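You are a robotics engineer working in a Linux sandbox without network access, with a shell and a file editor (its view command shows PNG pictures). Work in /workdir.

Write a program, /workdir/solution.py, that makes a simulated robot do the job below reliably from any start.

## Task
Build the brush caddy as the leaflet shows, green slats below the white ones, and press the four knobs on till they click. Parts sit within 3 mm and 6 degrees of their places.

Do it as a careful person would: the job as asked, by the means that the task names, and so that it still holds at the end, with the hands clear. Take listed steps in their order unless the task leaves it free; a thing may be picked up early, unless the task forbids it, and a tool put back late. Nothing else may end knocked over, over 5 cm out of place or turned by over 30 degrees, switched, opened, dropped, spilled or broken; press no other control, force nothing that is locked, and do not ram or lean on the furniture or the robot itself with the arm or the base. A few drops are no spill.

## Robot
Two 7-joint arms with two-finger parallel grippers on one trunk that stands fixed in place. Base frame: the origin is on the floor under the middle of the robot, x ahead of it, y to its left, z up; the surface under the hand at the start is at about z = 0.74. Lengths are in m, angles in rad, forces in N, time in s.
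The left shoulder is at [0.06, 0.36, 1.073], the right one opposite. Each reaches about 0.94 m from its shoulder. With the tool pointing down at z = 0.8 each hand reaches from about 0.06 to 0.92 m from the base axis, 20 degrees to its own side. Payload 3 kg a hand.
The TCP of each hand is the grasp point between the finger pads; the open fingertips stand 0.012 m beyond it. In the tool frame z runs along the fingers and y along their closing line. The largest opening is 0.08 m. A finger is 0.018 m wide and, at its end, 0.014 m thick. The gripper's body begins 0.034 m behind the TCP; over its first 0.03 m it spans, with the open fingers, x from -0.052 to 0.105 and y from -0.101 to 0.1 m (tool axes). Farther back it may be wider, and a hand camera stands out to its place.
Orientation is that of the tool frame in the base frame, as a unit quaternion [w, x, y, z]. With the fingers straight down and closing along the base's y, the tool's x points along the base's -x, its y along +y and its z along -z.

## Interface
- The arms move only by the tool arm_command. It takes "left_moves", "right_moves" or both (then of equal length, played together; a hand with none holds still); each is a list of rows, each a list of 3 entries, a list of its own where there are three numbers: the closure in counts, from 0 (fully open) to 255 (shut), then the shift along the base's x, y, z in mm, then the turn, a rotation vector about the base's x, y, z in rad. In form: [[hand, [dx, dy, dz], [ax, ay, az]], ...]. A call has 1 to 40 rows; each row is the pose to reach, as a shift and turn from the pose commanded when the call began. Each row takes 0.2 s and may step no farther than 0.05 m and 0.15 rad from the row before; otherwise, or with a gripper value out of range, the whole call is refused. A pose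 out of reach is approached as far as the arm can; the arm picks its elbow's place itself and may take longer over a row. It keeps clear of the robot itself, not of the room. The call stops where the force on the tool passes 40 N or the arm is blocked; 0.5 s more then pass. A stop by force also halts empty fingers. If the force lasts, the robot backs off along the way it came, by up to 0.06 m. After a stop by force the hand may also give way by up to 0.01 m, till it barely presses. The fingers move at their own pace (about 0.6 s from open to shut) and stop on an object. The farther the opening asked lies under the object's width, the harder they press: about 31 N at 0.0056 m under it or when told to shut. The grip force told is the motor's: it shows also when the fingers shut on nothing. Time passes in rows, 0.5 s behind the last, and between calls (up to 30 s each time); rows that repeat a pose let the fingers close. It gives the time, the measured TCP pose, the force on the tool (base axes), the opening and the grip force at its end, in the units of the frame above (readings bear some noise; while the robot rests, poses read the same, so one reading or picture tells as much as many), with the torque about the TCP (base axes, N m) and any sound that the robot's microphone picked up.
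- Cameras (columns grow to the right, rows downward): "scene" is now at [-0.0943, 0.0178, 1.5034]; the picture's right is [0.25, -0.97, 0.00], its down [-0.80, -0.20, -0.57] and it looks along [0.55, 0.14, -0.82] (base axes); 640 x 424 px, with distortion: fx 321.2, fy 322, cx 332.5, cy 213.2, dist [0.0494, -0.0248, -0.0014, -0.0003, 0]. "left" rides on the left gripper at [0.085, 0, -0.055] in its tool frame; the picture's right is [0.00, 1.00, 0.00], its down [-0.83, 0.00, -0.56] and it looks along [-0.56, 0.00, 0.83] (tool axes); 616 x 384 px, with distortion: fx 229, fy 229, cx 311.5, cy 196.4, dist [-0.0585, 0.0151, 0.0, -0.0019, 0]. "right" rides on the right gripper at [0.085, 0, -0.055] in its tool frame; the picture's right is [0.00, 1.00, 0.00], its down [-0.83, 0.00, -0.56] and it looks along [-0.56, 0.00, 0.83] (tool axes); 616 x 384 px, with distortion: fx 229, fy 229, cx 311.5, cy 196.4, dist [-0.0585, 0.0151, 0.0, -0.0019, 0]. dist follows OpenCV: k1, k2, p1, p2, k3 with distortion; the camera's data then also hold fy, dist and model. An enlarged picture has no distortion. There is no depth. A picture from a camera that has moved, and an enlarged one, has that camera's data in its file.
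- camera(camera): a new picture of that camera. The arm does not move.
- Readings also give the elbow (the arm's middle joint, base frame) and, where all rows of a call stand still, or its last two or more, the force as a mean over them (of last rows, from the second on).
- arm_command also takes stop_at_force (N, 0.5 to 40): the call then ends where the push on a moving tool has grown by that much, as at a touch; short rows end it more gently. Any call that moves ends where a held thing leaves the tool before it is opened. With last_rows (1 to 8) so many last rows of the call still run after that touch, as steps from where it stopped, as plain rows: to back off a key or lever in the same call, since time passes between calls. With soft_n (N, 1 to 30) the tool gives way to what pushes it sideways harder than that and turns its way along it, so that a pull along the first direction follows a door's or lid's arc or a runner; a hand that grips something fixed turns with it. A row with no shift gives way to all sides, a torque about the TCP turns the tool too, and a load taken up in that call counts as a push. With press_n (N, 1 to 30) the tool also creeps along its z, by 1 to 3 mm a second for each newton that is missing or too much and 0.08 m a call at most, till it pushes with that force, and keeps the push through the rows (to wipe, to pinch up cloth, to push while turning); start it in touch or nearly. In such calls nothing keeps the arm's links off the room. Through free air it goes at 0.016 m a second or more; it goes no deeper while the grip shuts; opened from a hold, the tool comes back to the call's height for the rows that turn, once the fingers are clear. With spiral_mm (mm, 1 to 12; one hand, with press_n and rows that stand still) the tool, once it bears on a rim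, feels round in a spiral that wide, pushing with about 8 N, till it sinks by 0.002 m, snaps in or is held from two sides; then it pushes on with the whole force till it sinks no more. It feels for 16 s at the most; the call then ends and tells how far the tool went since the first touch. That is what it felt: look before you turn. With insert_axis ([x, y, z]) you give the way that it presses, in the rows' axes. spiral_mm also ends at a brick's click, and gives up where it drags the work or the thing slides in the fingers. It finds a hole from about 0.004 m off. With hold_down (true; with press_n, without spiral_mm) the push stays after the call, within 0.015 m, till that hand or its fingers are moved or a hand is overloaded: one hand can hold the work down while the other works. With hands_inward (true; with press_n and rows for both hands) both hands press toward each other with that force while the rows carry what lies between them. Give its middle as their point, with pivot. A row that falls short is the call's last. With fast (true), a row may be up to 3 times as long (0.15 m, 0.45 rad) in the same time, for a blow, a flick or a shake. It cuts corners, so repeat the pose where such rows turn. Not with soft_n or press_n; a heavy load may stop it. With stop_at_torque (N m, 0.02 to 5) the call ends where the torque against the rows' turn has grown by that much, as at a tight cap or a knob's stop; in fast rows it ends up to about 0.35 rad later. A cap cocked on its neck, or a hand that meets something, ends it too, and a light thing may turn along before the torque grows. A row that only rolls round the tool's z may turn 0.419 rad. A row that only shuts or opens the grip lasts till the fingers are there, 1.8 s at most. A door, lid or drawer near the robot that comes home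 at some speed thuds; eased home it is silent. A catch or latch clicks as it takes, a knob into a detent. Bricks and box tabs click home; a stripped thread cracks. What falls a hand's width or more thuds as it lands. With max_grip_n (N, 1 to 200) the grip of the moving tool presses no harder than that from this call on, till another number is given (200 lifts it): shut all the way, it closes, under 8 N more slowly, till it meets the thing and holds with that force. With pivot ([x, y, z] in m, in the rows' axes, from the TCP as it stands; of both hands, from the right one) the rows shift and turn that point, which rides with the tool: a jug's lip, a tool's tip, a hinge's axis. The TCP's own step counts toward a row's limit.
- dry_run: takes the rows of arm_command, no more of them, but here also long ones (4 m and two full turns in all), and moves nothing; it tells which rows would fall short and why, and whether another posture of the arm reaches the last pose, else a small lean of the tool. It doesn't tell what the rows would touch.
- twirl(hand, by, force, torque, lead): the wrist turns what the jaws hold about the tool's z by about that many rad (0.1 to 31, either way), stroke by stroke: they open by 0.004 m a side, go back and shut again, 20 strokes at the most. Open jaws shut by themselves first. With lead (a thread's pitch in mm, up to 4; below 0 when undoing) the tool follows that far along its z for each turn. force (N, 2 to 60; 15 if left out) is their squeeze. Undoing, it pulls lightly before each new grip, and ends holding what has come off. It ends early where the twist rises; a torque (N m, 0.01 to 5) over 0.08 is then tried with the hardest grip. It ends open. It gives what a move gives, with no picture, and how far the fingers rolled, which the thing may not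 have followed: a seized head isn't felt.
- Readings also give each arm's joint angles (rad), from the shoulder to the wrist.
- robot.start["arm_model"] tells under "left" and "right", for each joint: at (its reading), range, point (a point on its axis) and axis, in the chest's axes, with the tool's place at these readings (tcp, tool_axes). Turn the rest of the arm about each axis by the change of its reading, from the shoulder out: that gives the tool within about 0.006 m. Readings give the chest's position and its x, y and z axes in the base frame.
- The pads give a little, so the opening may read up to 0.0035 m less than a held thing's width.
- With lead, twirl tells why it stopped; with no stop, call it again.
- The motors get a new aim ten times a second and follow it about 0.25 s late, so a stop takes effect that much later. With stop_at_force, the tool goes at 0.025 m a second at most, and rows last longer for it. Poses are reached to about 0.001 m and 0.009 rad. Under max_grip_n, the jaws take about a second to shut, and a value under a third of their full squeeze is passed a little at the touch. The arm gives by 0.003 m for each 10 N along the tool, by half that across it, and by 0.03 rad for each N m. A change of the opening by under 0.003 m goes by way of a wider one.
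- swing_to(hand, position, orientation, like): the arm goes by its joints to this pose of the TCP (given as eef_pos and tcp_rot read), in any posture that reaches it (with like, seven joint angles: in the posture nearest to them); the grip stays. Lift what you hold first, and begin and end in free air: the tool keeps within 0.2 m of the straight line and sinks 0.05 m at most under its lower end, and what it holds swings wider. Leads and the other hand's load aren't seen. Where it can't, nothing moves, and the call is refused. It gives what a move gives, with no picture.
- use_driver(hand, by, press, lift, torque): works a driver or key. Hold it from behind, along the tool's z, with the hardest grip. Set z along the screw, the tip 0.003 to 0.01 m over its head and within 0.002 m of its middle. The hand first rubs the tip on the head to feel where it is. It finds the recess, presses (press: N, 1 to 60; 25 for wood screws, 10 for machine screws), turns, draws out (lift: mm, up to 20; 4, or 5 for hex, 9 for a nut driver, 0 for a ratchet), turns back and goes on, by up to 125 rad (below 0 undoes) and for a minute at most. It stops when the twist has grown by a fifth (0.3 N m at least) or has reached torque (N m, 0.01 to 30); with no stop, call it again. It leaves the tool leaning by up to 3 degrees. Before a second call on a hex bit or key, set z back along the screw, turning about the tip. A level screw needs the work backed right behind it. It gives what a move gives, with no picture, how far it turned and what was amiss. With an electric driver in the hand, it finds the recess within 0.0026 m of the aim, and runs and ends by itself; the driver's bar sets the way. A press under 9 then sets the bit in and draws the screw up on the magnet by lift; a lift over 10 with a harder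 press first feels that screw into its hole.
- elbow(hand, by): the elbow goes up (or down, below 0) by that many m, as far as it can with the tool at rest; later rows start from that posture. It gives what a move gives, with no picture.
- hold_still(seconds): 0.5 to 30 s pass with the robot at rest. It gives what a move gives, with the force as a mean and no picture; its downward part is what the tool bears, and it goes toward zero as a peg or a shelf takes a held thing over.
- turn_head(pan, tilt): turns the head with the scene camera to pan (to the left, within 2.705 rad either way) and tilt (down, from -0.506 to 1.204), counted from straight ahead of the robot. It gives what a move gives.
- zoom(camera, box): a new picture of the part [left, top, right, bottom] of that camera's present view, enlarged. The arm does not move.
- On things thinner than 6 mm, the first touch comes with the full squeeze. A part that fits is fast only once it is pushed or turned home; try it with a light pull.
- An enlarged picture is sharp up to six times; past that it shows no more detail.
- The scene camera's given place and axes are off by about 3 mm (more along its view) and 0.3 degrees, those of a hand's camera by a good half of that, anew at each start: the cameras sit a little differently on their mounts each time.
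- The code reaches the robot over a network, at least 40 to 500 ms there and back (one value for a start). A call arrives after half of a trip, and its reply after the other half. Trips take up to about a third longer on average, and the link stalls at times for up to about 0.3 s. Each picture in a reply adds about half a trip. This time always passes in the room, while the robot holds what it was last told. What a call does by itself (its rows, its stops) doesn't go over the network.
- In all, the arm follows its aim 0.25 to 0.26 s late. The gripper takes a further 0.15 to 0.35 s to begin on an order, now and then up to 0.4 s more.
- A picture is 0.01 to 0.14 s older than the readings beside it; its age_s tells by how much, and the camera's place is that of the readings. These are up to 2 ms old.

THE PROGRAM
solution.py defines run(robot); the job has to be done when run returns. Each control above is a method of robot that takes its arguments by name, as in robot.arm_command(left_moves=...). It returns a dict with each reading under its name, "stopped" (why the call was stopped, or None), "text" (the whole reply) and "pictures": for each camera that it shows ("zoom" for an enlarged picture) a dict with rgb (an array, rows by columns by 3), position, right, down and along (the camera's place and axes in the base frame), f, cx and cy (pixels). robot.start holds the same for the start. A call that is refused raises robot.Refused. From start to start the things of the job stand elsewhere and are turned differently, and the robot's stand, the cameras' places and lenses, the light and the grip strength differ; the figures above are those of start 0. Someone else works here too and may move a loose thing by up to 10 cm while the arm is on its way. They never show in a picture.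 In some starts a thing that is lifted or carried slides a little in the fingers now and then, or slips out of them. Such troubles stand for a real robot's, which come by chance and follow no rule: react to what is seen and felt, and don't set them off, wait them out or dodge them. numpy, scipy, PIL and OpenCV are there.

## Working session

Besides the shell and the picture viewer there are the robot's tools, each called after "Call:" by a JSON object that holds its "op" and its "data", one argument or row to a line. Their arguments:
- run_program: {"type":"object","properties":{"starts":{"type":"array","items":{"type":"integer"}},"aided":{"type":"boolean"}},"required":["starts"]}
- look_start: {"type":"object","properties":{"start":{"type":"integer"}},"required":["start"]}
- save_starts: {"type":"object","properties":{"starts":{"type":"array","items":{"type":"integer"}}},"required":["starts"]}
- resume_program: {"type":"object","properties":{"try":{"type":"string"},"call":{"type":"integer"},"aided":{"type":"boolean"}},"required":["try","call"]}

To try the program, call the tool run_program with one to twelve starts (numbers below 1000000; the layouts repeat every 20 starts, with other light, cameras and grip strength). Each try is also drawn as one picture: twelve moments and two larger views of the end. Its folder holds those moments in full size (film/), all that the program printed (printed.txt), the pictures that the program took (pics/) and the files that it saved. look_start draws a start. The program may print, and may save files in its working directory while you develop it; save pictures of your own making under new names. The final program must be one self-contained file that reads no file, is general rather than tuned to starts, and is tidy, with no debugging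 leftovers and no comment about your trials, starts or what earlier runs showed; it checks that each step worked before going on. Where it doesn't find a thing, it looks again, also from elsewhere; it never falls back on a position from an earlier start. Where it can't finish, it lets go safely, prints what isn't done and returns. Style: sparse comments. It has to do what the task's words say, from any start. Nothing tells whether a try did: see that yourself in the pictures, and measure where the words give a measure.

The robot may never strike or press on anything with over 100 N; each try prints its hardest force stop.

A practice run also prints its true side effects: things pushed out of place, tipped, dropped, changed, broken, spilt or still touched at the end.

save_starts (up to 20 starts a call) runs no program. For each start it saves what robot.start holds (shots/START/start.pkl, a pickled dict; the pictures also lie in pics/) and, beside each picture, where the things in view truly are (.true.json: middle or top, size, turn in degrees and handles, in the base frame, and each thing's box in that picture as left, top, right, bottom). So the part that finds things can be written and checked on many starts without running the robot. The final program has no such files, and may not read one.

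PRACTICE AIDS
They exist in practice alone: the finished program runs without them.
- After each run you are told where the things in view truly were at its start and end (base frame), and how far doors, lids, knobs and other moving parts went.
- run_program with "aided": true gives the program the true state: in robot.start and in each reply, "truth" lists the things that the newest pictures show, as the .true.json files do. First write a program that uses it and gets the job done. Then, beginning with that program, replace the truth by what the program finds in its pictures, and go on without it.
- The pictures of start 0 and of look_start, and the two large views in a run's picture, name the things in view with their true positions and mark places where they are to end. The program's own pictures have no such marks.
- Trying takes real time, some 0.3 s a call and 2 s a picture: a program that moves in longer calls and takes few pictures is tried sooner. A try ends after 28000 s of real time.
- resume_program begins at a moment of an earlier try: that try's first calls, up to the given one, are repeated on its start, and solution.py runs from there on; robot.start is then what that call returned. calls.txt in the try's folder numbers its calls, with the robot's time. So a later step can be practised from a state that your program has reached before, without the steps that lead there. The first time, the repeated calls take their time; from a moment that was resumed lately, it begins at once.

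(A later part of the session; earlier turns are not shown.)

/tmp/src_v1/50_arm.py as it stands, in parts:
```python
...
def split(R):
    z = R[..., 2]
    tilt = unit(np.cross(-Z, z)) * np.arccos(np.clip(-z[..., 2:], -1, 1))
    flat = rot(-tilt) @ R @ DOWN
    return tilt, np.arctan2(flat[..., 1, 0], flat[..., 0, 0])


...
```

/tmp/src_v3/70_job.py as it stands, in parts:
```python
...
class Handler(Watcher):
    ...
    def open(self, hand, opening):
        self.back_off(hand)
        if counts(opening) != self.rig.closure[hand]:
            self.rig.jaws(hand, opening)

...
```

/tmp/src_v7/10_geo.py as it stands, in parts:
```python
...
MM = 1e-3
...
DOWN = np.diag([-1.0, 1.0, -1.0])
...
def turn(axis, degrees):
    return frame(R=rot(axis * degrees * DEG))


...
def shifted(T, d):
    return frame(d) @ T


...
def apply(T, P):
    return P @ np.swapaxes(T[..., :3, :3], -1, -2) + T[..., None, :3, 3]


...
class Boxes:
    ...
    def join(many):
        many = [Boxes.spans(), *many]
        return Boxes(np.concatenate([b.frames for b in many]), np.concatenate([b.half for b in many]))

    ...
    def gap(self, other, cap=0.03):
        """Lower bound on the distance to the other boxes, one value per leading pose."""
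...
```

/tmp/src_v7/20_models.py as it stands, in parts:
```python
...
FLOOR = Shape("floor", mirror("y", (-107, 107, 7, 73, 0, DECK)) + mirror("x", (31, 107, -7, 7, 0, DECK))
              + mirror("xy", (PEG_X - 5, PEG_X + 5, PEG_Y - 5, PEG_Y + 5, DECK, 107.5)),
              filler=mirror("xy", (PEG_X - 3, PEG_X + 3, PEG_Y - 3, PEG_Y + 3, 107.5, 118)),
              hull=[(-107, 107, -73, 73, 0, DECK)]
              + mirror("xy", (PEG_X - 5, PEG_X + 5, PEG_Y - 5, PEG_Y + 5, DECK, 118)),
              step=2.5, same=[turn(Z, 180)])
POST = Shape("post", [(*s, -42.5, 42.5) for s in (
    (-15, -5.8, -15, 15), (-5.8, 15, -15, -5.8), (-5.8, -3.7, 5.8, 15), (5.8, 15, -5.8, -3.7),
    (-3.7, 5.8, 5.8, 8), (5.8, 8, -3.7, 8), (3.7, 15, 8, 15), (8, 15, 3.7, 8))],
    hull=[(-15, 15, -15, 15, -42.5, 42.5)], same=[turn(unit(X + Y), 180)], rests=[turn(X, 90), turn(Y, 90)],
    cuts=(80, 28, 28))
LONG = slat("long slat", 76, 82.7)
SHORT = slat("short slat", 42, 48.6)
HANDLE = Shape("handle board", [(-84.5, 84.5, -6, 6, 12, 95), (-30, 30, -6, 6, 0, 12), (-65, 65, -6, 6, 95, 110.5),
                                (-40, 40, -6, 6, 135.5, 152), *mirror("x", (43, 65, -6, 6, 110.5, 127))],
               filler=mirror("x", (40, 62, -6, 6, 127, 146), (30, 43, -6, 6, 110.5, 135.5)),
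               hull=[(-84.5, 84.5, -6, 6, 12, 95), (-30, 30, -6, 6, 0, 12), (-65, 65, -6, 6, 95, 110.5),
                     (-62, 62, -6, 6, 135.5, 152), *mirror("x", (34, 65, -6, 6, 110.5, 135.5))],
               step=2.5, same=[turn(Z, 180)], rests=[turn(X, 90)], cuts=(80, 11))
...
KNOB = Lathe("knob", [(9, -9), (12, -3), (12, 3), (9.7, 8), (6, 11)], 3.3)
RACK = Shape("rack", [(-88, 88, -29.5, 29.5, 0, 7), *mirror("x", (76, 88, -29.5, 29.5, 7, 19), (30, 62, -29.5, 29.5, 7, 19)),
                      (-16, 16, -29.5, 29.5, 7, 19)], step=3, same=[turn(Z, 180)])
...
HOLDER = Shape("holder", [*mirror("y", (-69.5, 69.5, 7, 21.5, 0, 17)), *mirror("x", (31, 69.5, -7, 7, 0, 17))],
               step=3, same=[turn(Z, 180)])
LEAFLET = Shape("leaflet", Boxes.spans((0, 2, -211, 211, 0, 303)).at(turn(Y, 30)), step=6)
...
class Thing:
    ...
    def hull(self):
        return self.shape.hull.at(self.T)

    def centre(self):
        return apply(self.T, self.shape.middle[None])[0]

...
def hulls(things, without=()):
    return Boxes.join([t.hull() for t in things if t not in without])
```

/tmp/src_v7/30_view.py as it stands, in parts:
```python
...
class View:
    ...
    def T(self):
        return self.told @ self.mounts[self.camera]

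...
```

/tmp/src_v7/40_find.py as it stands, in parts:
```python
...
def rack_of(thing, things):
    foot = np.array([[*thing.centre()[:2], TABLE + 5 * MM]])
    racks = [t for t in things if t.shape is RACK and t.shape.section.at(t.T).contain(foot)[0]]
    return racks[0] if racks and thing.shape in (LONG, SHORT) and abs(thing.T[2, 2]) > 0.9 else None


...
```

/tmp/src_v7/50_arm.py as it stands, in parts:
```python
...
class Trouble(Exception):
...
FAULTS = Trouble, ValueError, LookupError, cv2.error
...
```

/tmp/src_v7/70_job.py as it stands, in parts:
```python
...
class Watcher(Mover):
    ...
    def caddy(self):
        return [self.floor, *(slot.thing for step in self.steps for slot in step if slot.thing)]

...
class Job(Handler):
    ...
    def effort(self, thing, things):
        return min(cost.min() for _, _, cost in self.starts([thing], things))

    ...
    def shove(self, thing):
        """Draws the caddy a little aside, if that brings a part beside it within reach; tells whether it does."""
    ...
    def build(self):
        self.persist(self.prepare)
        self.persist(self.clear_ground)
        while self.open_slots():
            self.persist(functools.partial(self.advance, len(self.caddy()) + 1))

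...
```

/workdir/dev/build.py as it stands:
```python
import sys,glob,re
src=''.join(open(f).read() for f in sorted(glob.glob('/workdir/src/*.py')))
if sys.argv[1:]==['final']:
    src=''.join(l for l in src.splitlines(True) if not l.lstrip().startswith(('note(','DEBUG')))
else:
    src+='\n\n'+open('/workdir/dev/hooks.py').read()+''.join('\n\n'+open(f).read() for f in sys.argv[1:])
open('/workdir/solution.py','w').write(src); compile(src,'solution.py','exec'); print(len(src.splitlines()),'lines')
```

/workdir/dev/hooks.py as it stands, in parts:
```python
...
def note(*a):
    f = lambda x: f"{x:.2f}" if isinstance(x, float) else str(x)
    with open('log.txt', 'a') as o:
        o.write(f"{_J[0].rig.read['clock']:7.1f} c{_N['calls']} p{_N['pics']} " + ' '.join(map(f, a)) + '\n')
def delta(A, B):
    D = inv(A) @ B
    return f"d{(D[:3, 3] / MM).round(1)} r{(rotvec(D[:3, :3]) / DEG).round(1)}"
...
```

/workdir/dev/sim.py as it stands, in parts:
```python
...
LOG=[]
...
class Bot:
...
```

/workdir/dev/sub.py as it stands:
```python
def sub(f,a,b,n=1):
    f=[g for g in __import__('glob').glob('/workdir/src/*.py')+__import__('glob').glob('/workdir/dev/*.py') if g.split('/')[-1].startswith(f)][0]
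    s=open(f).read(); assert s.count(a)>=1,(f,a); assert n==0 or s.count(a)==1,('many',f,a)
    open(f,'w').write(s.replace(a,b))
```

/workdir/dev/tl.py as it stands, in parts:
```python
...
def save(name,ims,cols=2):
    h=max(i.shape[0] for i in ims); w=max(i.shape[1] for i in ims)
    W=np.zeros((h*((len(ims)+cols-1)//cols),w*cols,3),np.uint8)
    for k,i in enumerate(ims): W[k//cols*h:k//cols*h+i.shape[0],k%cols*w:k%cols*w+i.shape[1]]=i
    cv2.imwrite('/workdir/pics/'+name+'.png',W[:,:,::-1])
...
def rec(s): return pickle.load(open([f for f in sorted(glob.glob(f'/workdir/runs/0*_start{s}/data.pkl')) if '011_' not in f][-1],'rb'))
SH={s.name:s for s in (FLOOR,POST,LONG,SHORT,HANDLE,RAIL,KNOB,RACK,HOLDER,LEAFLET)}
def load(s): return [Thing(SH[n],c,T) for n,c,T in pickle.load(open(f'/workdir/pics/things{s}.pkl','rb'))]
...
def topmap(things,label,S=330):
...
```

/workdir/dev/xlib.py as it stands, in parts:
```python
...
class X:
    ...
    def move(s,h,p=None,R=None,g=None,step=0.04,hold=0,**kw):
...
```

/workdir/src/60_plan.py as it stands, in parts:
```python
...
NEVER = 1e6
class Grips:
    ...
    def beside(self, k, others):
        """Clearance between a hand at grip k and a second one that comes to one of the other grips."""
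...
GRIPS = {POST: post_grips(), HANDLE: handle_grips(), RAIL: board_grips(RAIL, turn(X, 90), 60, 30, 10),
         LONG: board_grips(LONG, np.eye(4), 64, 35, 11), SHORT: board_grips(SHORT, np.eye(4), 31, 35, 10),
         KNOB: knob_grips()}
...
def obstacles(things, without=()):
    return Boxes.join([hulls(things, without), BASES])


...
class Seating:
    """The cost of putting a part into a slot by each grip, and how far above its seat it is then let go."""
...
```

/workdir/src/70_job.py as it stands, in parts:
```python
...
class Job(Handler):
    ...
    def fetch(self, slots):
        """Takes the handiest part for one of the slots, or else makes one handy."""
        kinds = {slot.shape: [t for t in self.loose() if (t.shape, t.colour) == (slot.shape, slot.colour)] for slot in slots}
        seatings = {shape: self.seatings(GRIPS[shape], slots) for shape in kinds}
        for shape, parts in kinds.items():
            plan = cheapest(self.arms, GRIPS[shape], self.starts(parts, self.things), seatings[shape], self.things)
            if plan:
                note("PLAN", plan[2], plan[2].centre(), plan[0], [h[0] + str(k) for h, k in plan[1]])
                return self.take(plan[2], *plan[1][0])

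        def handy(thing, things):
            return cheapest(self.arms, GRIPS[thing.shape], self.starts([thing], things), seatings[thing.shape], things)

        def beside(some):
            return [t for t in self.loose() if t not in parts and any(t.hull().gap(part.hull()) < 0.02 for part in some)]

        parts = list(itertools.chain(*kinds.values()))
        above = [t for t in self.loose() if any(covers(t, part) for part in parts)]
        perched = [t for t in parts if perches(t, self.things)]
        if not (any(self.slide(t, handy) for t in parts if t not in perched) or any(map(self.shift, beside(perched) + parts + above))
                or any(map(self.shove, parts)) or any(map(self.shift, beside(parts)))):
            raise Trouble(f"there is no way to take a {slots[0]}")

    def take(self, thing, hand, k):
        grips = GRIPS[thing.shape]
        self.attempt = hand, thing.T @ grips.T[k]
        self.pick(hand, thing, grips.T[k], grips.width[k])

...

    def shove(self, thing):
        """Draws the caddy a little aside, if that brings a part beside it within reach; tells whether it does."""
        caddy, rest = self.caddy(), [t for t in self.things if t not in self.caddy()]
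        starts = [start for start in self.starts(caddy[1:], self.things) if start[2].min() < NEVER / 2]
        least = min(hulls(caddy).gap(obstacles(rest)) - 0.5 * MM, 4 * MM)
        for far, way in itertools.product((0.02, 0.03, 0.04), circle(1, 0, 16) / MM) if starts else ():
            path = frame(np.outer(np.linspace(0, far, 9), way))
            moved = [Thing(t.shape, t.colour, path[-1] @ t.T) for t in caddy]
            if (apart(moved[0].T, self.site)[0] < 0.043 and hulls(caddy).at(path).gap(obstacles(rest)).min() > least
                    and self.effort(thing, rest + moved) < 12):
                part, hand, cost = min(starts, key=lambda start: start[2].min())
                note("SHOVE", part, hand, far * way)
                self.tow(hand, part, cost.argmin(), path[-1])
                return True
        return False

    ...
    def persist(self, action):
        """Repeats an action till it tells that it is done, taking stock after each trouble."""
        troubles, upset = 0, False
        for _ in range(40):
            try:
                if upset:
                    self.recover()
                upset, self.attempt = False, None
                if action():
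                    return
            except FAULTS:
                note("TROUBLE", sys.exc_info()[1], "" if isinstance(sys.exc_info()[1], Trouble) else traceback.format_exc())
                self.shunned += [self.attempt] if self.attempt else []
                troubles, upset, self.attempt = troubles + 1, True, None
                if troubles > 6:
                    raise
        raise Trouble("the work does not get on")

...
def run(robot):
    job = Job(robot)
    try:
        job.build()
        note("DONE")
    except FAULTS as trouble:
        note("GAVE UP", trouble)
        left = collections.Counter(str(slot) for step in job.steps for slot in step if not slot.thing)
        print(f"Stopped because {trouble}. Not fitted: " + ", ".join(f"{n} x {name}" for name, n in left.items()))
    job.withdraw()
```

```bash
cd /workdir; export OMP_NUM_THREADS=1; cat > /tmp/p.py <<'EOF'
exec(open('/workdir/dev/sub.py').read())
sub('70','''            except FAULTS:
                note("TROUBLE", sys.exc_info()[1], "" if isinstance(sys.exc_info()[1], Trouble) else traceback.format_exc())
                self.shunned += [self.attempt] if self.attempt else []
                troubles, upset, self.attempt = troubles + 1, True, None
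                if troubles > 6:
                    raise
''','''            except FAULTS as trouble:
                note("TROUBLE", sys.exc_info()[1], "" if isinstance(sys.exc_info()[1], Trouble) else traceback.format_exc())
                self.shunned += [self.attempt] if self.attempt else []
                troubles, upset, self.attempt = troubles + 1, True, None
                if troubles > 6:
                    raise
                print(f"Taking stock because {trouble}.")
''')
s=open('/workdir/src/30_view.py').read().rstrip('\n')+'\n'; open('/workdir/src/30_view.py','w').write(s)
EOF
python3 /tmp/p.py; cat > /tmp/m.py <<'EOF'
exec(open('/workdir/dev/tl.py').read())
save('layouts',[topmap(load(s),str(s),300) for s in range(40,60)],5)
for s in range(40,60):
    th=load(s); o=[]
    for t in th:
        if t.shape in (FLOOR,LEAFLET,RACK,HOLDER): o.append(f"{t.shape.name[:4]} {t.T[0,3]:.2f},{t.T[1,3]:.2f},{np.degrees(np.arctan2(t.T[1,0],t.T[0,0])):.0f}")
    print(s,' | '.join(o), 'racked',[ (t.colour[0]+t.shape.name[0]) for t in th if t.shape in (LONG,SHORT) and rack_of(t,th)])
EOF
python3 /tmp/m.py
```

```text
40 leaf 0.69,0.16,-4 | floo 0.42,0.17,-4 | hold 0.55,0.46,-92 | rack 0.40,-0.00,-21 | rack 0.41,0.45,0 racked ['wl', 'gs']
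41 leaf 0.85,-0.02,0 | hold 0.70,0.32,94 | floo 0.63,0.08,-87 | rack 0.56,-0.16,-0 | rack 0.56,0.30,0 racked ['gl', 'gl']
42 leaf 0.87,0.03,-9 | hold 0.70,0.33,93 | floo 0.63,0.04,87 | rack 0.52,0.28,6 | rack 0.60,-0.19,-17 racked ['gl', 'wl', 'ws']
43 leaf 0.75,0.08,-1 | floo 0.46,0.12,-88 | hold 0.61,0.36,62 | rack 0.46,-0.11,-0 | rack 0.45,0.39,3 racked ['gl', 'gl', 'wl']
44 leaf 0.70,-0.05,-8 | hold 0.56,0.21,85 | floo 0.49,-0.03,60 | rack 0.42,0.24,-9 | rack 0.41,-0.26,-0 racked ['gl', 'gl']
45 leaf 0.68,-0.04,3 | floo 0.44,0.11,87 | hold 0.56,0.35,82 | rack 0.45,-0.12,2 | rack 0.41,0.36,3 racked ['gl', 'wl', 'gs']
46 leaf 0.74,-0.07,9 | floo 0.58,0.02,69 | hold 0.60,0.33,-91 | rack 0.48,-0.16,-1 | rack 0.47,0.33,3 racked ['wl', 'wl', 'gs']
47 leaf 0.71,0.14,-7 | floo 0.55,0.16,-8 | hold 0.60,0.39,82 | rack 0.46,-0.11,0 | rack 0.45,0.39,-14 racked ['gl', 'wl', 'wl']
48 leaf 0.71,0.18,-12 | floo 0.47,0.10,-84 | hold 0.55,0.34,89 | rack 0.41,-0.11,0 | rack 0.41,0.35,-2 racked ['gl', 'wl', 'wl']
49 leaf 0.66,-0.07,3 | floo 0.47,-0.02,-1 | hold 0.57,0.31,-81 | rack 0.41,-0.15,-0 | rack 0.42,0.29,-1 racked ['gl', 'wl']
50 leaf 0.76,-0.16,3 | floo 0.52,-0.07,81 | hold 0.65,0.25,-95 | rack 0.51,-0.26,-0 | rack 0.51,0.16,1 racked ['wl', 'gl', 'gl']
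51 leaf 0.77,0.06,-3 | hold 0.66,0.35,-86 | floo 0.55,0.05,-90 | rack 0.51,-0.16,3 | rack 0.52,0.30,2 racked ['wl', 'gl', 'gs']
52 leaf 0.78,-0.06,-1 | floo 0.55,0.10,-89 | hold 0.65,0.37,-83 | rack 0.51,-0.11,-0 | rack 0.51,0.35,15 racked ['gl', 'wl']
53 leaf 0.74,0.03,-5 | floo 0.48,0.15,11 | hold 0.65,0.25,-92 | rack 0.46,-0.10,0 | rack 0.46,0.40,19 racked ['gl', 'gl', 'wl', 'wl']
54 leaf 0.75,0.01,7 | floo 0.57,0.06,63 | hold 0.69,0.30,95 | rack 0.47,-0.15,-6 | rack 0.47,0.29,0 racked ['gl', 'gl', 'wl', 'gs']
55 leaf 0.80,-0.00,0 | floo 0.56,0.12,84 | hold 0.67,0.36,84 | rack 0.53,0.38,2 | rack 0.51,-0.11,-0 racked ['gl', 'wl', 'ws']
56 leaf 0.81,-0.11,10 | floo 0.55,-0.00,-90 | hold 0.64,0.25,86 | rack 0.51,-0.20,0 | rack 0.51,0.25,0 racked ['wl', 'wl']
57 leaf 0.70,0.07,12 | floo 0.50,0.12,-77 | hold 0.55,0.36,-94 | rack 0.41,-0.11,0 | rack 0.41,0.38,-14 racked ['gl', 'wl', 'wl']
58 leaf 0.82,0.03,-2 | hold 0.72,0.30,82 | floo 0.67,0.05,55 | rack 0.56,-0.15,0 | rack 0.57,0.32,-4 racked ['wl', 'gl', 'gl']
59 leaf 0.72,0.08,1 | floo 0.50,0.10,-90 | hold 0.60,0.35,-90 | rack 0.47,0.38,11 | rack 0.44,-0.11,2 racked ['wl', 'ws']
```

View /workdir/pics/layouts.png

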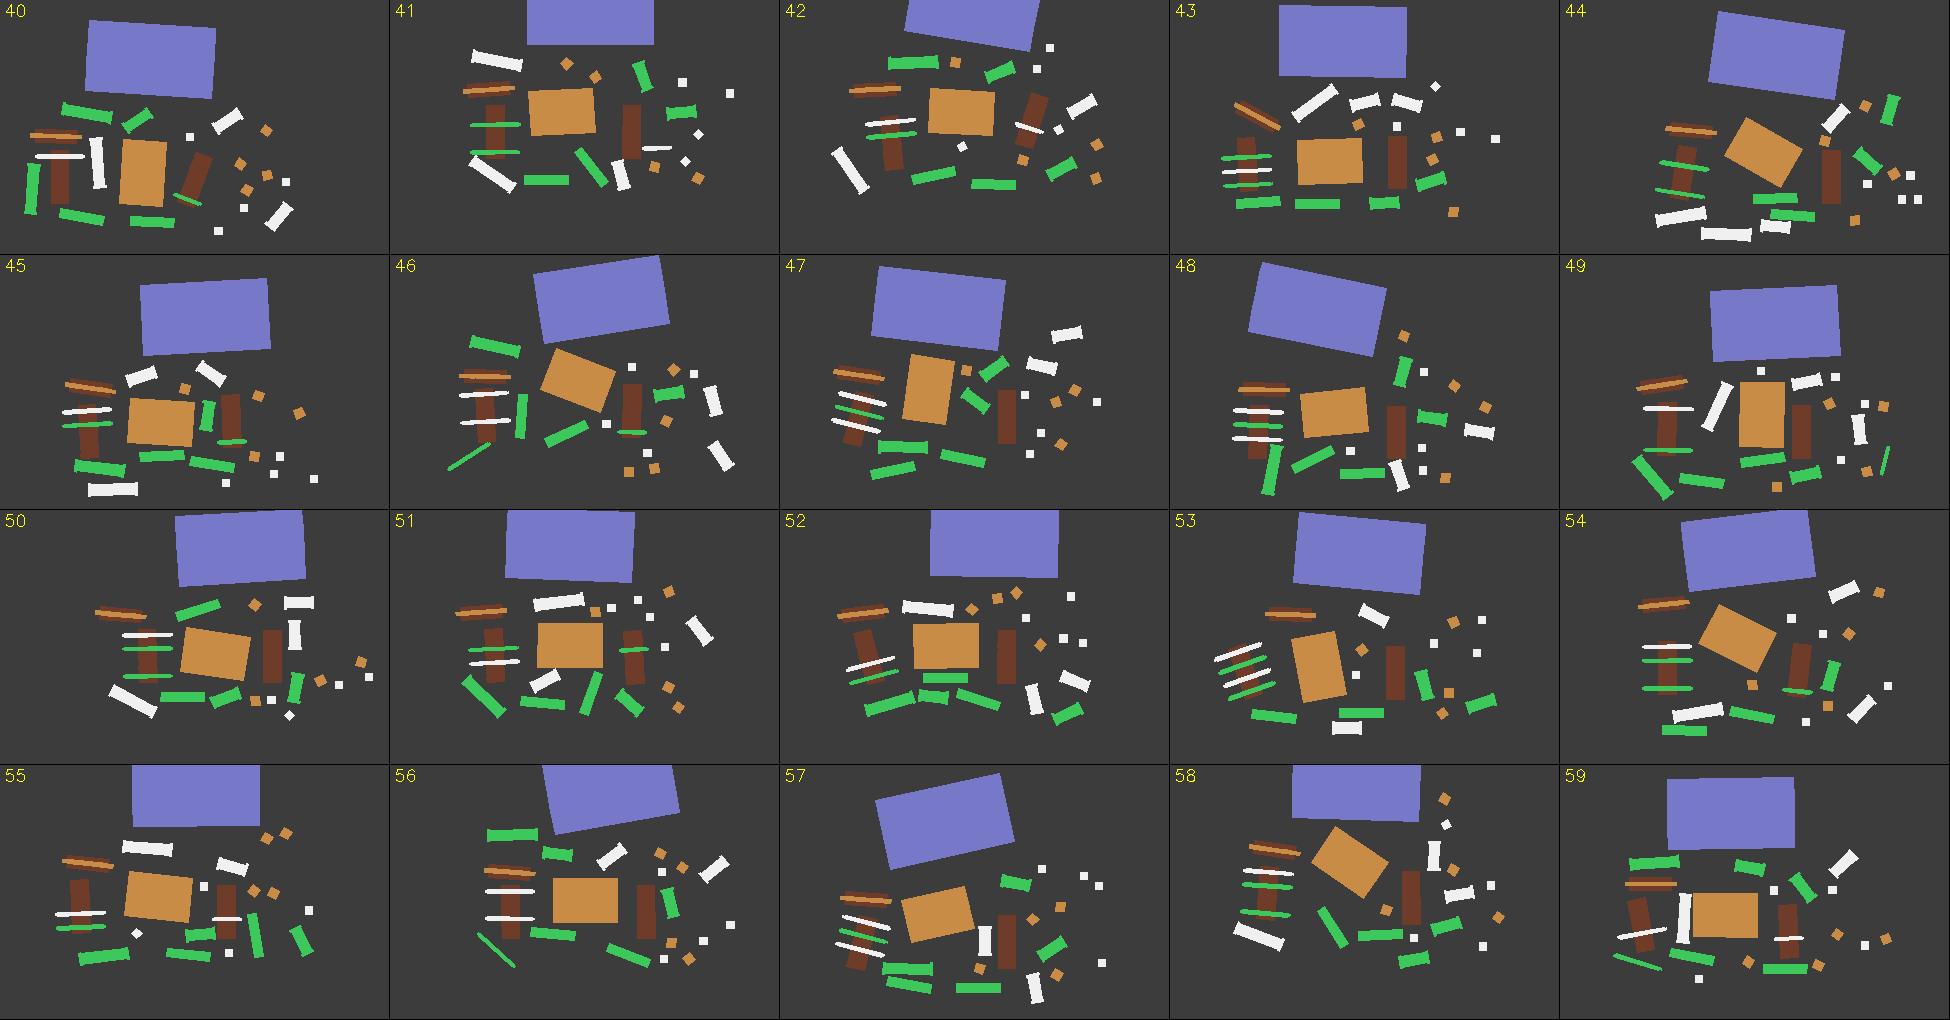

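```bash
cd /workdir; export OMP_NUM_THREADS=1; cat > dev/gen.py <<'EOF'
ALL={s:load(s) for s in range(40,60)}
def anchor(th): return np.mean([t.T[:3,3] for t in th if t.shape in (RACK,HOLDER)],0)*[1,1,0]
def islo(t,th): return t.shape in GRIPS and t.shape is not HANDLE and not (t.shape in (LONG,SHORT) and rack_of(t,th))
POOL=collections.defaultdict(list)
for s,th in ALL.items():
    for t in th:
        if islo(t,th): POOL[t.shape].append(shifted(t.T,-anchor(th)))
def spin(T,c,a,d): return shifted(turn(Z,a)@shifted(T,-c*[1,1,0]),c*[1,1,0]+np.r_[d,0])
def generate(seed):
    r=np.random.default_rng(seed)
    while 1:
        base=load(40+r.integers(20)); A=anchor(base); move=np.r_[r.normal(0,0.02,2),0]
        groups=[]
        for t in base:
            if t.shape in (LEAFLET,FLOOR): groups.append([t])
            if t.shape is HOLDER: groups.append([t]+[x for x in base if x.shape is HANDLE])
            if t.shape is RACK: groups.append([t]+[x for x in base if x.shape in (LONG,SHORT) and rack_of(x,base) is t])
        loose=[t for t in base if islo(t,base)]; out=[]
        for g in groups:
            for _ in range(50):
                sh=g[0].shape; a=r.normal(0,{LEAFLET:4,FLOOR:25,HOLDER:7,RACK:6}[sh]); d=move[:2]+r.normal(0,0.02 if sh in (LEAFLET,FLOOR) else 0.012,2)
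                n=[Thing(t.shape,t.colour,spin(t.T,g[0].T[:3,3],a,d)) for t in g]
                if not out or hulls(n).gap(obstacles(out))>0.012: out+=n; break
            else: break
        else:
            if not 0.41<next(t for t in out if t.shape is FLOOR).T[0,3]<0.68: continue
            for t in sorted(loose,key=lambda t:-t.shape.radius):
                for _ in range(400):
                    T=shifted(POOL[t.shape][r.integers(len(POOL[t.shape]))],A+move); c=apply(T,t.shape.middle[None])[0]
                    n=Thing(t.shape,t.colour,spin(T,c,r.normal(0,15),r.normal(0,0.02,2))); c=n.centre()
                    least={POST:13,KNOB:19}.get(t.shape,r.choice([4,10,10,15]))*MM
                    flat=Thing(n.shape,n.colour,shifted(n.T,0.03*Z))
                    if 0.21<c[0]<0.9 and abs(c[1])<0.58 and min(n.hull().gap(obstacles(out)),flat.hull().gap(obstacles(out)))>least: out.append(n); break
                else: break
            else: return out
EOF
cat > dev/sim3.py <<'EOF'
# dry run on generated layouts: python3 dev/sim3.py N..
import sys; ARGS=sys.argv[1:]
exec(open('/workdir/dev/sim.py').read().split("if __name__")[0]); exec(open('/workdir/dev/gen.py').read())
for arg in ARGS:
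    S=int(arg)%20+40; rng=np.random.default_rng(int(arg)); LOG.clear(); ROUTES=[]; BOT=Bot(rec(S)['start']); t0=time.time()
    def identify(views,wanted,known): return [] if known else generate(int(arg))
    job=Job(BOT); BOT.arms=job.arms
    try: job.build(); end='DONE'
    except Trouble as e: end='GAVE UP '+str(e)
    except Exception: end=traceback.format_exc()
    open(f'/tmp/sim{arg}.txt','w').write('\n'.join(LOG)); n=lambda w:sum(w in l for l in LOG)
    pickle.dump([(t.shape.name,t.colour,t.T) for t in job.things],open(f'/tmp/end{arg}.pkl','wb'))
    print('R',arg,end,f"t={BOT.t:.0f} cpu={time.time()-t0:.0f} trouble {n('TROUBLE')} meet {n('meeting')} drag {n('DRAG')} down {n('SET DOWN')} shove {n('SHOVE')} oor {n('OUT OF')}",flush=True)
EOF
cat > /tmp/m.py <<'EOF'
exec(open('/workdir/dev/tl.py').read()); exec(open('/workdir/dev/gen.py').read())
save('layouts2',[topmap(generate(s),str(s),300) for s in range(1000,1010)],5)
EOF
time python3 /tmp/m.py
```

```text
real	0m1.354s
user	0m1.239s
sys	0m0.072s
```

View /workdir/pics/layouts2.png

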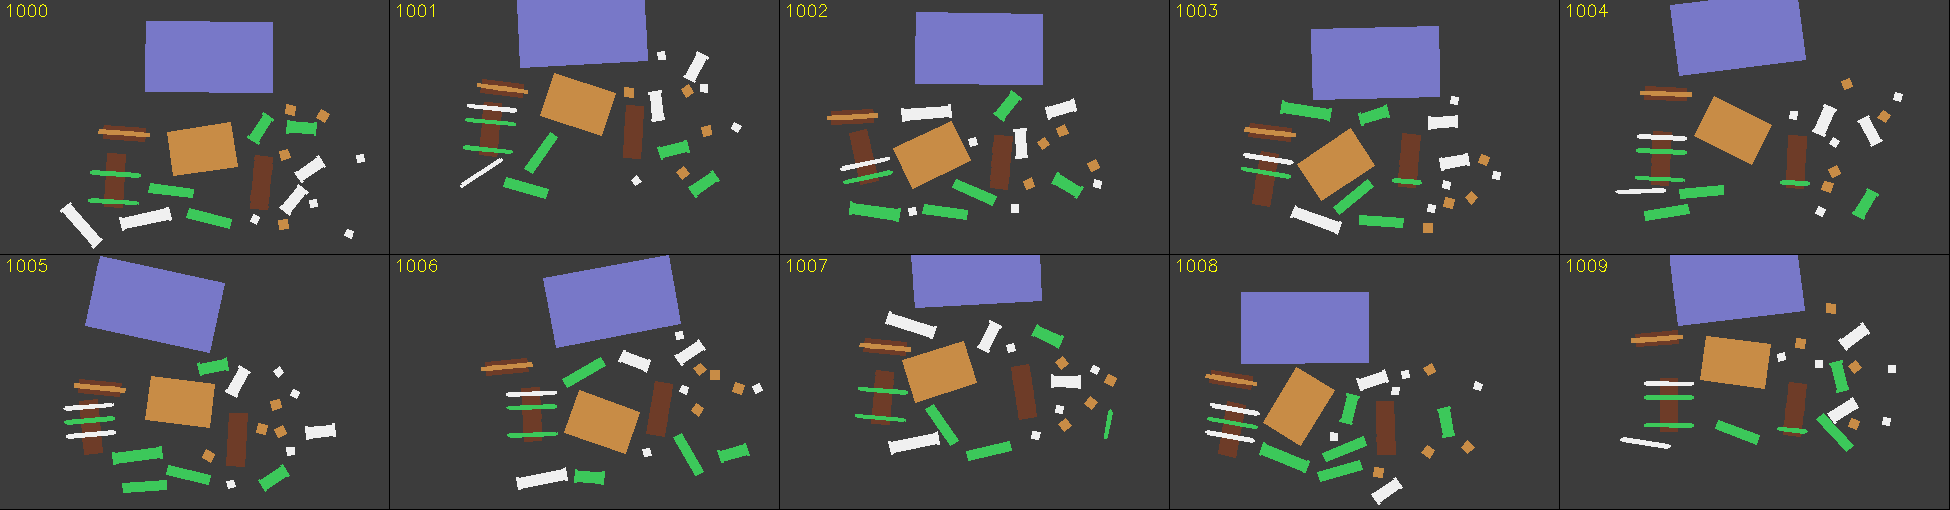

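```bash
cd /workdir; export OMP_NUM_THREADS=1; (python3 dev/sim3.py $(seq 1000 2 1059) > /tmp/ga.txt 2>&1 & python3 dev/sim3.py $(seq 1001 2 1059) > /tmp/gb.txt 2>&1; wait); cat /tmp/ga.txt /tmp/gb.txt | sort | cut -c1-170
```

```text
Still running in the background as job /tmp/bash_jobs.1000/a23ddef075e5 (pid 2747).
```

```bash
sleep 560; cat /tmp/ga.txt /tmp/gb.txt | sort | cut -c1-170
```

```text
R 1000 DONE t=1137 cpu=73 trouble 0 meet 6 drag 0 down 0 shove 0 oor 0
R 1001 DONE t=1121 cpu=69 trouble 0 meet 5 drag 0 down 0 shove 0 oor 0
R 1002 DONE t=1179 cpu=70 trouble 0 meet 6 drag 2 down 0 shove 0 oor 0
R 1003 DONE t=1227 cpu=72 trouble 0 meet 6 drag 4 down 0 shove 0 oor 0
R 1004 DONE t=1047 cpu=49 trouble 0 meet 3 drag 0 down 0 shove 0 oor 0
R 1005 DONE t=1135 cpu=69 trouble 0 meet 5 drag 0 down 0 shove 0 oor 0
R 1006 DONE t=1089 cpu=72 trouble 0 meet 5 drag 0 down 0 shove 0 oor 0
R 1007 DONE t=1163 cpu=70 trouble 0 meet 5 drag 1 down 0 shove 0 oor 0
R 1008 DONE t=1196 cpu=63 trouble 0 meet 6 drag 4 down 0 shove 1 oor 0
R 1009 DONE t=1048 cpu=45 trouble 0 meet 3 drag 0 down 0 shove 0 oor 0
R 1010 GAVE UP the work does not get on t=884 cpu=1181 trouble 0 meet 1 drag 20 down 20 shove 0 oor 0
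R 1011 DONE t=1129 cpu=59 trouble 0 meet 5 drag 1 down 0 shove 0 oor 0
R 1012 DONE t=1090 cpu=49 trouble 0 meet 4 drag 0 down 0 shove 0 oor 0
R 1013 DONE t=1143 cpu=62 trouble 0 meet 5 drag 1 down 0 shove 0 oor 0
R 1014 DONE t=1075 cpu=47 trouble 0 meet 4 drag 0 down 0 shove 0 oor 0
R 1015 DONE t=1157 cpu=56 trouble 0 meet 5 drag 1 down 0 shove 0 oor 0
R 1016 DONE t=1135 cpu=71 trouble 0 meet 6 drag 0 down 0 shove 0 oor 0
R 1017 DONE t=1163 cpu=64 trouble 0 meet 6 drag 2 down 0 shove 0 oor 0
R 1018 DONE t=1171 cpu=69 trouble 0 meet 6 drag 1 down 0 shove 0 oor 0
R 1019 DONE t=1145 cpu=56 trouble 0 meet 5 drag 1 down 0 shove 0 oor 0
R 1020 DONE t=1142 cpu=64 trouble 0 meet 5 drag 0 down 0 shove 0 oor 0
R 1021 DONE t=1141 cpu=59 trouble 0 meet 5 drag 0 down 0 shove 0 oor 0
R 1022 DONE t=1087 cpu=51 trouble 0 meet 4 drag 3 down 0 shove 1 oor 0
R 1023 DONE t=1204 cpu=50 trouble 0 meet 6 drag 2 down 0 shove 0 oor 0
R 1024 DONE t=1211 cpu=74 trouble 0 meet 5 drag 3 down 0 shove 0 oor 0
R 1025 DONE t=1058 cpu=49 trouble 0 meet 2 drag 0 down 0 shove 0 oor 0
R 1026 DONE t=1124 cpu=60 trouble 0 meet 5 drag 1 down 0 shove 0 oor 0
R 1027 DONE t=1133 cpu=76 trouble 0 meet 5 drag 2 down 0 shove 0 oor 0
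R 1028 DONE t=1083 cpu=48 trouble 0 meet 4 drag 0 down 0 shove 0 oor 0
R 1029 DONE t=1101 cpu=66 trouble 0 meet 5 drag 0 down 0 shove 0 oor 0
R 1030 DONE t=1150 cpu=59 trouble 0 meet 6 drag 0 down 0 shove 0 oor 0
R 1031 DONE t=1173 cpu=74 trouble 0 meet 6 drag 1 down 0 shove 0 oor 0
R 1032 DONE t=1227 cpu=61 trouble 0 meet 7 drag 1 down 0 shove 0 oor 0
R 1033 DONE t=1084 cpu=48 trouble 0 meet 4 drag 0 down 0 shove 0 oor 0
R 1034 DONE t=1174 cpu=61 trouble 0 meet 6 drag 1 down 0 shove 0 oor 0
R 1035 DONE t=1131 cpu=66 trouble 0 meet 5 drag 0 down 0 shove 0 oor 0
R 1036 DONE t=1246 cpu=52 trouble 0 meet 8 drag 1 down 0 shove 0 oor 0
R 1037 DONE t=1123 cpu=60 trouble 0 meet 5 drag 0 down 0 shove 0 oor 0
R 1038 DONE t=1136 cpu=49 trouble 0 meet 6 drag 0 down 0 shove 0 oor 0
R 1039 DONE t=1141 cpu=71 trouble 0 meet 5 drag 1 down 0 shove 0 oor 0
R 1040 DONE t=1149 cpu=45 trouble 0 meet 6 drag 0 down 0 shove 0 oor 0
R 1041 DONE t=1155 cpu=73 trouble 0 meet 5 drag 1 down 0 shove 0 oor 0
R 1042 DONE t=1116 cpu=53 trouble 0 meet 5 drag 1 down 0 shove 0 oor 0
R 1043 DONE t=1078 cpu=57 trouble 0 meet 4 drag 0 down 0 shove 0 oor 0
R 1044 DONE t=1315 cpu=76 trouble 0 meet 8 drag 3 down 0 shove 0 oor 0
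R 1045 DONE t=1069 cpu=45 trouble 0 meet 3 drag 0 down 0 shove 0 oor 0
R 1046 DONE t=1178 cpu=58 trouble 0 meet 6 drag 2 down 0 shove 0 oor 0
R 1047 DONE t=1152 cpu=61 trouble 0 meet 5 drag 1 down 0 shove 0 oor 0
R 1048 DONE t=1112 cpu=48 trouble 0 meet 4 drag 1 down 0 shove 0 oor 0
R 1049 DONE t=1171 cpu=68 trouble 0 meet 7 drag 0 down 0 shove 0 oor 0
R 1050 DONE t=1220 cpu=70 trouble 0 meet 6 drag 0 down 1 shove 0 oor 0
R 1051 DONE t=1143 cpu=48 trouble 0 meet 4 drag 2 down 0 shove 0 oor 0
R 1053 DONE t=1132 cpu=72 trouble 0 meet 6 drag 0 down 0 shove 0 oor 0
R 1055 DONE t=1152 cpu=67 trouble 0 meet 7 drag 0 down 0 shove 0 oor 0
R 1057 DONE t=1164 cpu=67 trouble 0 meet 7 drag 1 down 0 shove 0 oor 0
R 1059 DONE t=1127 cpu=76 trouble 0 meet 6 drag 0 down 0 shove 0 oor 0
```

```bash
cd /workdir; cat /tmp/ga.txt /tmp/gb.txt | sort | grep -c DONE;  cat /tmp/ga.txt /tmp/gb.txt | grep -v DONE; ps aux | grep sim3 | head -3; grep -E 'PLAN|ON|DRAG|SHIFT|SET DOWN|TROUBLE|SHOVE' /tmp/sim1010.txt | cut -c1-150 | head -36; cat > /tmp/m.py <<'EOF'
exec(open('/workdir/dev/tl.py').read()); exec(open('/workdir/dev/gen.py').read())
s=int(sys.argv[1]); end=[Thing(SH[n],c,T) for n,c,T in pickle.load(open(f'/tmp/end{s}.pkl','rb'))]
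save('lay',[topmap(generate(s),str(s),600),topmap(end,'end',600)],2)
for t in end:
    if t.shape not in GRIPS: print(t,t.T[:3,3],np.degrees(np.arctan2(t.T[1,0],t.T[0,0])).round())
EOF
OMP_NUM_THREADS=1 python3 /tmp/m.py 1010
```

```text
59
R 1010 GAVE UP the work does not get on t=884 cpu=1181 trouble 0 meet 1 drag 20 down 20 shove 0 oor 0
agent     3412  0.0  0.0   4320  2588 ?        S    15:45   0:00 grep sim3
   81.0 PLAN post [ 0.76 -0.32  0.78] 1.16 ['r2']
   99.9  ON (np.float64(0.4), ['r0'], array([-92., -58.,  54.]))
  130.0 PLAN post [ 0.59 -0.13  0.78] 0.44 ['l7']
  152.5  ON (np.float64(0.4), ['l0'], array([ 92., -58.,  54.]))
  180.4 PLAN post [ 0.5  -0.28  0.78] 1.51 ['r3']
  199.8  ON (np.float64(0.7), ['r0'], array([-92.,  58.,  54.]))
  232.3 PLAN post [ 0.4  -0.31  0.78] 3.87 ['r11']
  251.8  ON (np.float64(1.1), ['r0'], array([92., 58., 54.]))
  284.9 PLAN green long slat [0.5  0.42 0.77] 2.15 ['l40']
  304.7  ON (np.float64(0.2), ['l0'], array([  0., -58.,  33.]))
  338.1 PLAN green long slat [0.42 0.37 0.77] 2.42 ['l40']
  354.5  ON (np.float64(0.2), ['l0'], array([ 0., 58., 33.]))
  383.1 PLAN green short slat [ 0.41 -0.19  0.75] 12.96 ['l253', 'r10']
  400.1  ON (np.float64(11.2), ['l0', 'r11'], array([-92.,   0.,  33.]))
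  425.6  ON (np.float64(3.5), ['r0'], array([-92.,   0.,  33.]))
  452.0 DRAG green short slat [ 0.67 -0.06  0.75] None
  452.0 SHIFT green short slat [ 0.67 -0.06  0.75] 0.14
  475.0  ON None
  475.0 SET DOWN green short slat [ 0.68 -0.04  0.75]
  487.3 DRAG green short slat [ 0.68 -0.04  0.75] None
  487.3 SHIFT green short slat [ 0.68 -0.04  0.75] 0.04
  500.7  ON None
  500.7 SET DOWN green short slat [ 0.68 -0.04  0.75]
  509.9 DRAG green short slat [ 0.68 -0.04  0.75] None
  509.9 SHIFT green short slat [ 0.68 -0.04  0.75] 0.04
  521.5  ON None
  521.5 SET DOWN green short slat [ 0.68 -0.04  0.75]
  530.7 DRAG green short slat [ 0.68 -0.04  0.75] None
  530.7 SHIFT green short slat [ 0.68 -0.04  0.75] 0.04
  542.3  ON None
  542.3 SET DOWN green short slat [ 0.68 -0.04  0.75]
  551.5 DRAG green short slat [ 0.68 -0.04  0.75] None
  551.5 SHIFT green short slat [ 0.68 -0.04  0.75] 0.04
  563.1  ON None
  563.1 SET DOWN green short slat [ 0.68 -0.04  0.75]
  572.3 DRAG green short slat [ 0.68 -0.04  0.75] None
leaflet [ 0.76 -0.01  0.74] -10.0
floor [0.51 0.13 0.74] 22.0
holder [0.66 0.22 0.74] -90.0
rack [ 0.45 -0.1   0.74] 1.0
rack [0.48 0.41 0.74] 29.0
```

View /workdir/pics/lay.png

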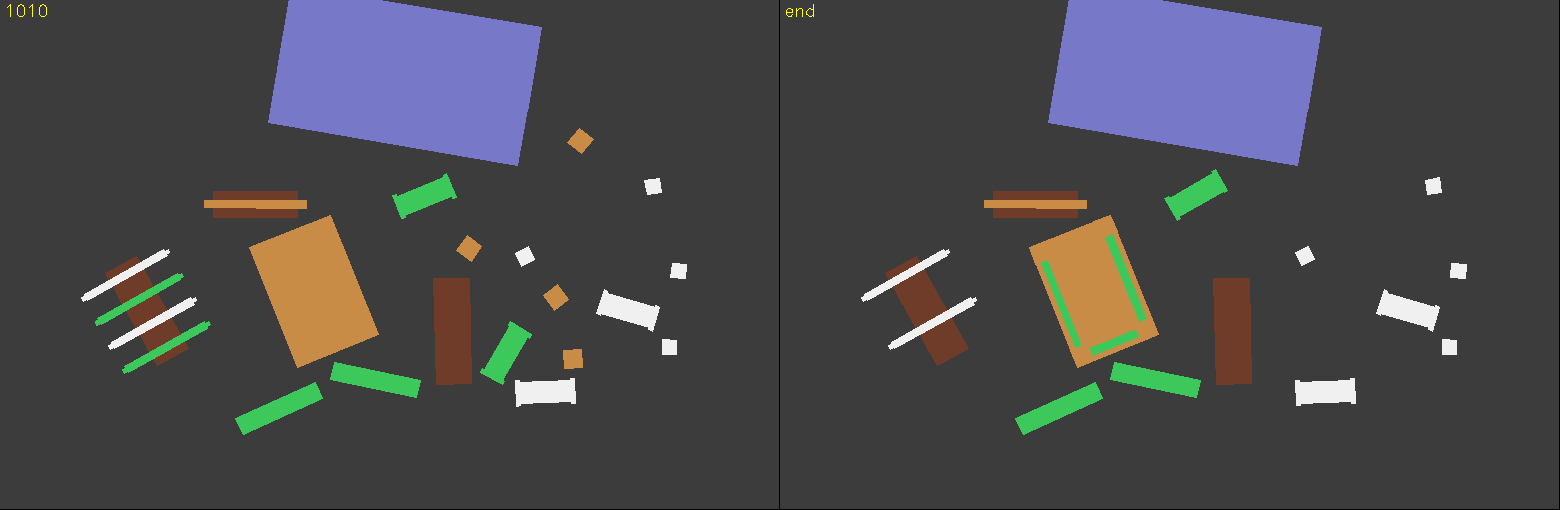

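```bash
cd /workdir; export OMP_NUM_THREADS=1; cp -r src /tmp/src_v8; cat > /tmp/p.py <<'EOF'
exec(open('/workdir/dev/sub.py').read())
sub('70','''        def beside(some):
            return [t for t in self.loose() if t not in parts and any(t.hull().gap(part.hull()) < 0.02 for part in some)]

''','''        def beside(some):
            return [t for t in self.loose() if t not in parts and any(t.hull().gap(part.hull()) < 0.02 for part in some)]

        def cramped(floor, things):
            ways = [Seating(self.arms, GRIPS[slot.shape], slot, floor, things, self.doubt) for slot in slots]
            return min(cost.min() for seating in ways for cost in seating.cost.values())

        now = cramped(self.floor, self.things)
        note("CRAMPED", now)
        if now > 10 and self.shove(lambda floor, things: cramped(floor, things) < min(now - 3, 14)):
            return
        if now > NEVER / 2:
            raise Trouble(f"no hand gets to the place of the {slots[0]}")
''')
sub('70','''                or any(map(self.shove, parts)) or any(map(self.shift, beside(parts)))):''','''                or self.shove(lambda _, things: any(self.effort(t, things) < 12 for t in parts))
                or any(map(self.shift, beside(parts)))):''')
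sub('70','''    def shove(self, thing):
        """Draws the caddy a little aside, if that brings a part beside it within reach; tells whether it does."""''','''    def shove(self, good):
        """Draws the caddy a little aside to a place that is good, if there is one."""''')
sub('70','''and self.effort(thing, rest + moved) < 12):''','''and good(moved[0], rest + moved)):''')
EOF
python3 /tmp/p.py; python3 dev/sim3.py 1010 & python3 dev/sim3.py 1008; wait; grep -E 'PLAN|ON|DRAG|SHIFT|SET DOWN|TROUBLE|SHOVE|CRAMP' /tmp/sim1010.txt | cut -c1-150 | sed -n 12,50p;  grep -E 'DRAG|SHIFT|SET DOWN|TROUBLE|SHOVE|CRAMP' /tmp/sim1008.txt | cut -c1-150; grep -l SHOVE runs/*/log.txt
```

```text
R 1010 DONE t=1103 cpu=50 trouble 0 meet 4 drag 0 down 0 shove 1 oor 0
R 1008 DONE t=1196 cpu=59 trouble 0 meet 6 drag 4 down 0 shove 1 oor 0
  354.5  ON (np.float64(0.2), ['l0'], array([ 0., 58., 33.]))
  383.1 PLAN green short slat [ 0.41 -0.19  0.75] 12.96 ['l253', 'r10']
  400.1  ON (np.float64(11.2), ['l0', 'r11'], array([-92.,   0.,  33.]))
  425.6  ON (np.float64(3.5), ['r0'], array([-92.,   0.,  33.]))
  452.0 CRAMPED 1000000.00
  452.0 SHOVE post left [-0.   -0.02  0.  ]
  478.3 PLAN green short slat [ 0.67 -0.06  0.75] 16.40 ['r507', 'l46']
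  498.5  ON (np.float64(16.1), ['r0', 'l47'], array([92.,  0., 33.]))
  526.4  ON (np.float64(7.3), ['l0'], array([92.,  0., 33.]))
  554.1 PLAN white long slat [0.54 0.44 0.77] 0.94 ['l46']
  569.7  ON (np.float64(0.0), ['l0'], array([  0., -58.,  75.]))
  600.1 PLAN white long slat [0.46 0.4  0.77] 1.62 ['l47']
  616.6  ON (np.float64(0.0), ['l0'], array([ 0., 58., 75.]))
  641.7 PLAN white short slat [ 0.48 -0.4   0.75] 9.19 ['r253', 'l422']
  659.7  ON (np.float64(8.0), ['r0', 'l426'], array([-92.,   0.,  75.]))
  689.0  ON (np.float64(0.6), ['l0'], array([-92.,   0.,  75.]))
  714.3 PLAN white short slat [ 0.35 -0.26  0.75] 14.46 ['r510', 'l174']
  734.1  ON (np.float64(11.3), ['r0', 'l176'], array([92.,  0., 75.]))
  764.0  ON (np.float64(1.8), ['l0'], array([92.,  0., 75.]))
  791.0 PLAN handle board [0.66 0.22 0.82] 0.00 ['l12']
  806.5  ON (np.float64(0.0), ['l0'], array([0., 0., 2.]))
  840.7 PLAN top rail [0.37 0.02 0.75] 1.88 ['l412']
  864.6  ON (np.float64(0.0), ['l0'], array([-92.,   0., 103.]))
  889.0 PLAN top rail [0.32 0.18 0.75] 8.28 ['r569']
  912.4  ON (np.float64(0.8), ['r0'], array([ 92.,   0., 103.]))
  937.5 PLAN knob [ 0.69 -0.44  0.75] 2.34 ['r496']
  955.3  ON (np.float64(1.3), ['r0'], array([-92.,  58., 118.]))
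  980.6 PLAN knob [ 0.55 -0.48  0.75] 2.78 ['r62']
  998.7  ON (np.float64(1.2), ['r0'], array([-92., -58., 118.]))
 1020.5 PLAN knob [ 0.57 -0.22  0.75] 2.78 ['r33']
 1036.1  ON (np.float64(1.2), ['r0'], array([ 92., -58., 118.]))
 1057.9 PLAN knob [ 0.42 -0.47  0.75] 3.74 ['r495']
 1077.1  ON (np.float64(1.7), ['r0'], array([ 92.,  58., 118.]))
   80.9 SHIFT white long slat [0.49 0.43 0.77] 1000000.00
   80.9 DRAG white long slat [0.49 0.43 0.77] None
  495.7 CRAMPED 4.10
  495.7 DRAG green short slat [0.49 0.05 0.75] (np.float64(5.299888132839857), [('right', array([0.48, 0.02]))])
  782.6 CRAMPED 0.16
  782.6 DRAG white long slat [0.49 0.43 0.77] None
  782.6 SHIFT white long slat [0.49 0.43 0.77] 1000000.00
  782.6 DRAG white long slat [0.49 0.43 0.77] None
  782.6 SHOVE white short slat left [-0.03 -0.03  0.  ]
```

```bash
cd /workdir; export OMP_NUM_THREADS=1; cat dev/x_wedge.py | head -30; cat > dev/x_shove.py <<'EOF'
_fetch = Job.fetch
_shoved = set()
def fetch(self, slots):
    n = len(self.caddy())
    if n in (4, 8, 12, 17) and n not in _shoved:
        _shoved.add(n)
        r = np.random.default_rng(int(abs(self.site[0, 3]) * 1e5) + n)
        if self.shove(lambda floor, things: r.random() < 0.1):
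            note("SHOVED", n, delta(self.site, self.floor.T))
            return
    return _fetch(self, slots)
Job.fetch = fetch
EOF
python3 dev/build.py dev/x_shove.py; nohup python3 dev/sim3.py $(seq 1060 1119) > /tmp/gc.txt 2>&1 &
```

```text
# practice only: leaves green slats tilted in their grooves, and stops after the green slats
_insert, _done = Handler.insert, set()
def _wedging(self, hand, slot, short):
    if slot.shape is LONG and id(slot) not in _done and abs(self.rig.pose(hand)[2, 2]) > 0.9:
        _done.add(id(slot))
        thing, G = self.held[hand]; home = self.floor.T @ slot.T
        tilt, half = (25, 82.7) if slot.shape is LONG else (48, 48.6)
        ok = []
        for s, more in itertools.product((-1, 1), range(0, 45, 4)):
            low = shifted(home @ turn(Y, s * tilt), (half * np.sin(tilt * DEG) + 21 * np.cos(tilt * DEG) - 19 + more) * MM * Z)
            ok.append((clearance(low @ inv(G), 0.03, obstacles(self.things, [thing])) - (self.arms[hand].solve((low @ inv(G))[None])[1][0] < 0.1), low))
        room, low = max(ok, key=lambda o: (o[0] > 0.002) - o[1][2, 3])
        note("WEDGE", thing, room, low[2, 3])
        if room > 0.002:
            self.ease(hand, shifted(self.rig.pose(hand), 0.05 * Z))
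            self.ease(hand, shifted(low, 0.135 * Z) @ inv(G))
            self.ease(hand, low @ inv(G), pace=2 * MM, guard=3)
            note("  left at", delta(low, thing.T))
            self.let_go(hand); self.lose(thing)
            raise Trouble("left tilted")
    return _insert(self, hand, slot, short)
Handler.insert = _wedging
_steps = leaflet_steps
def leaflet_steps(): return [_steps()[0], _steps()[1][:2]]
2499 lines
```

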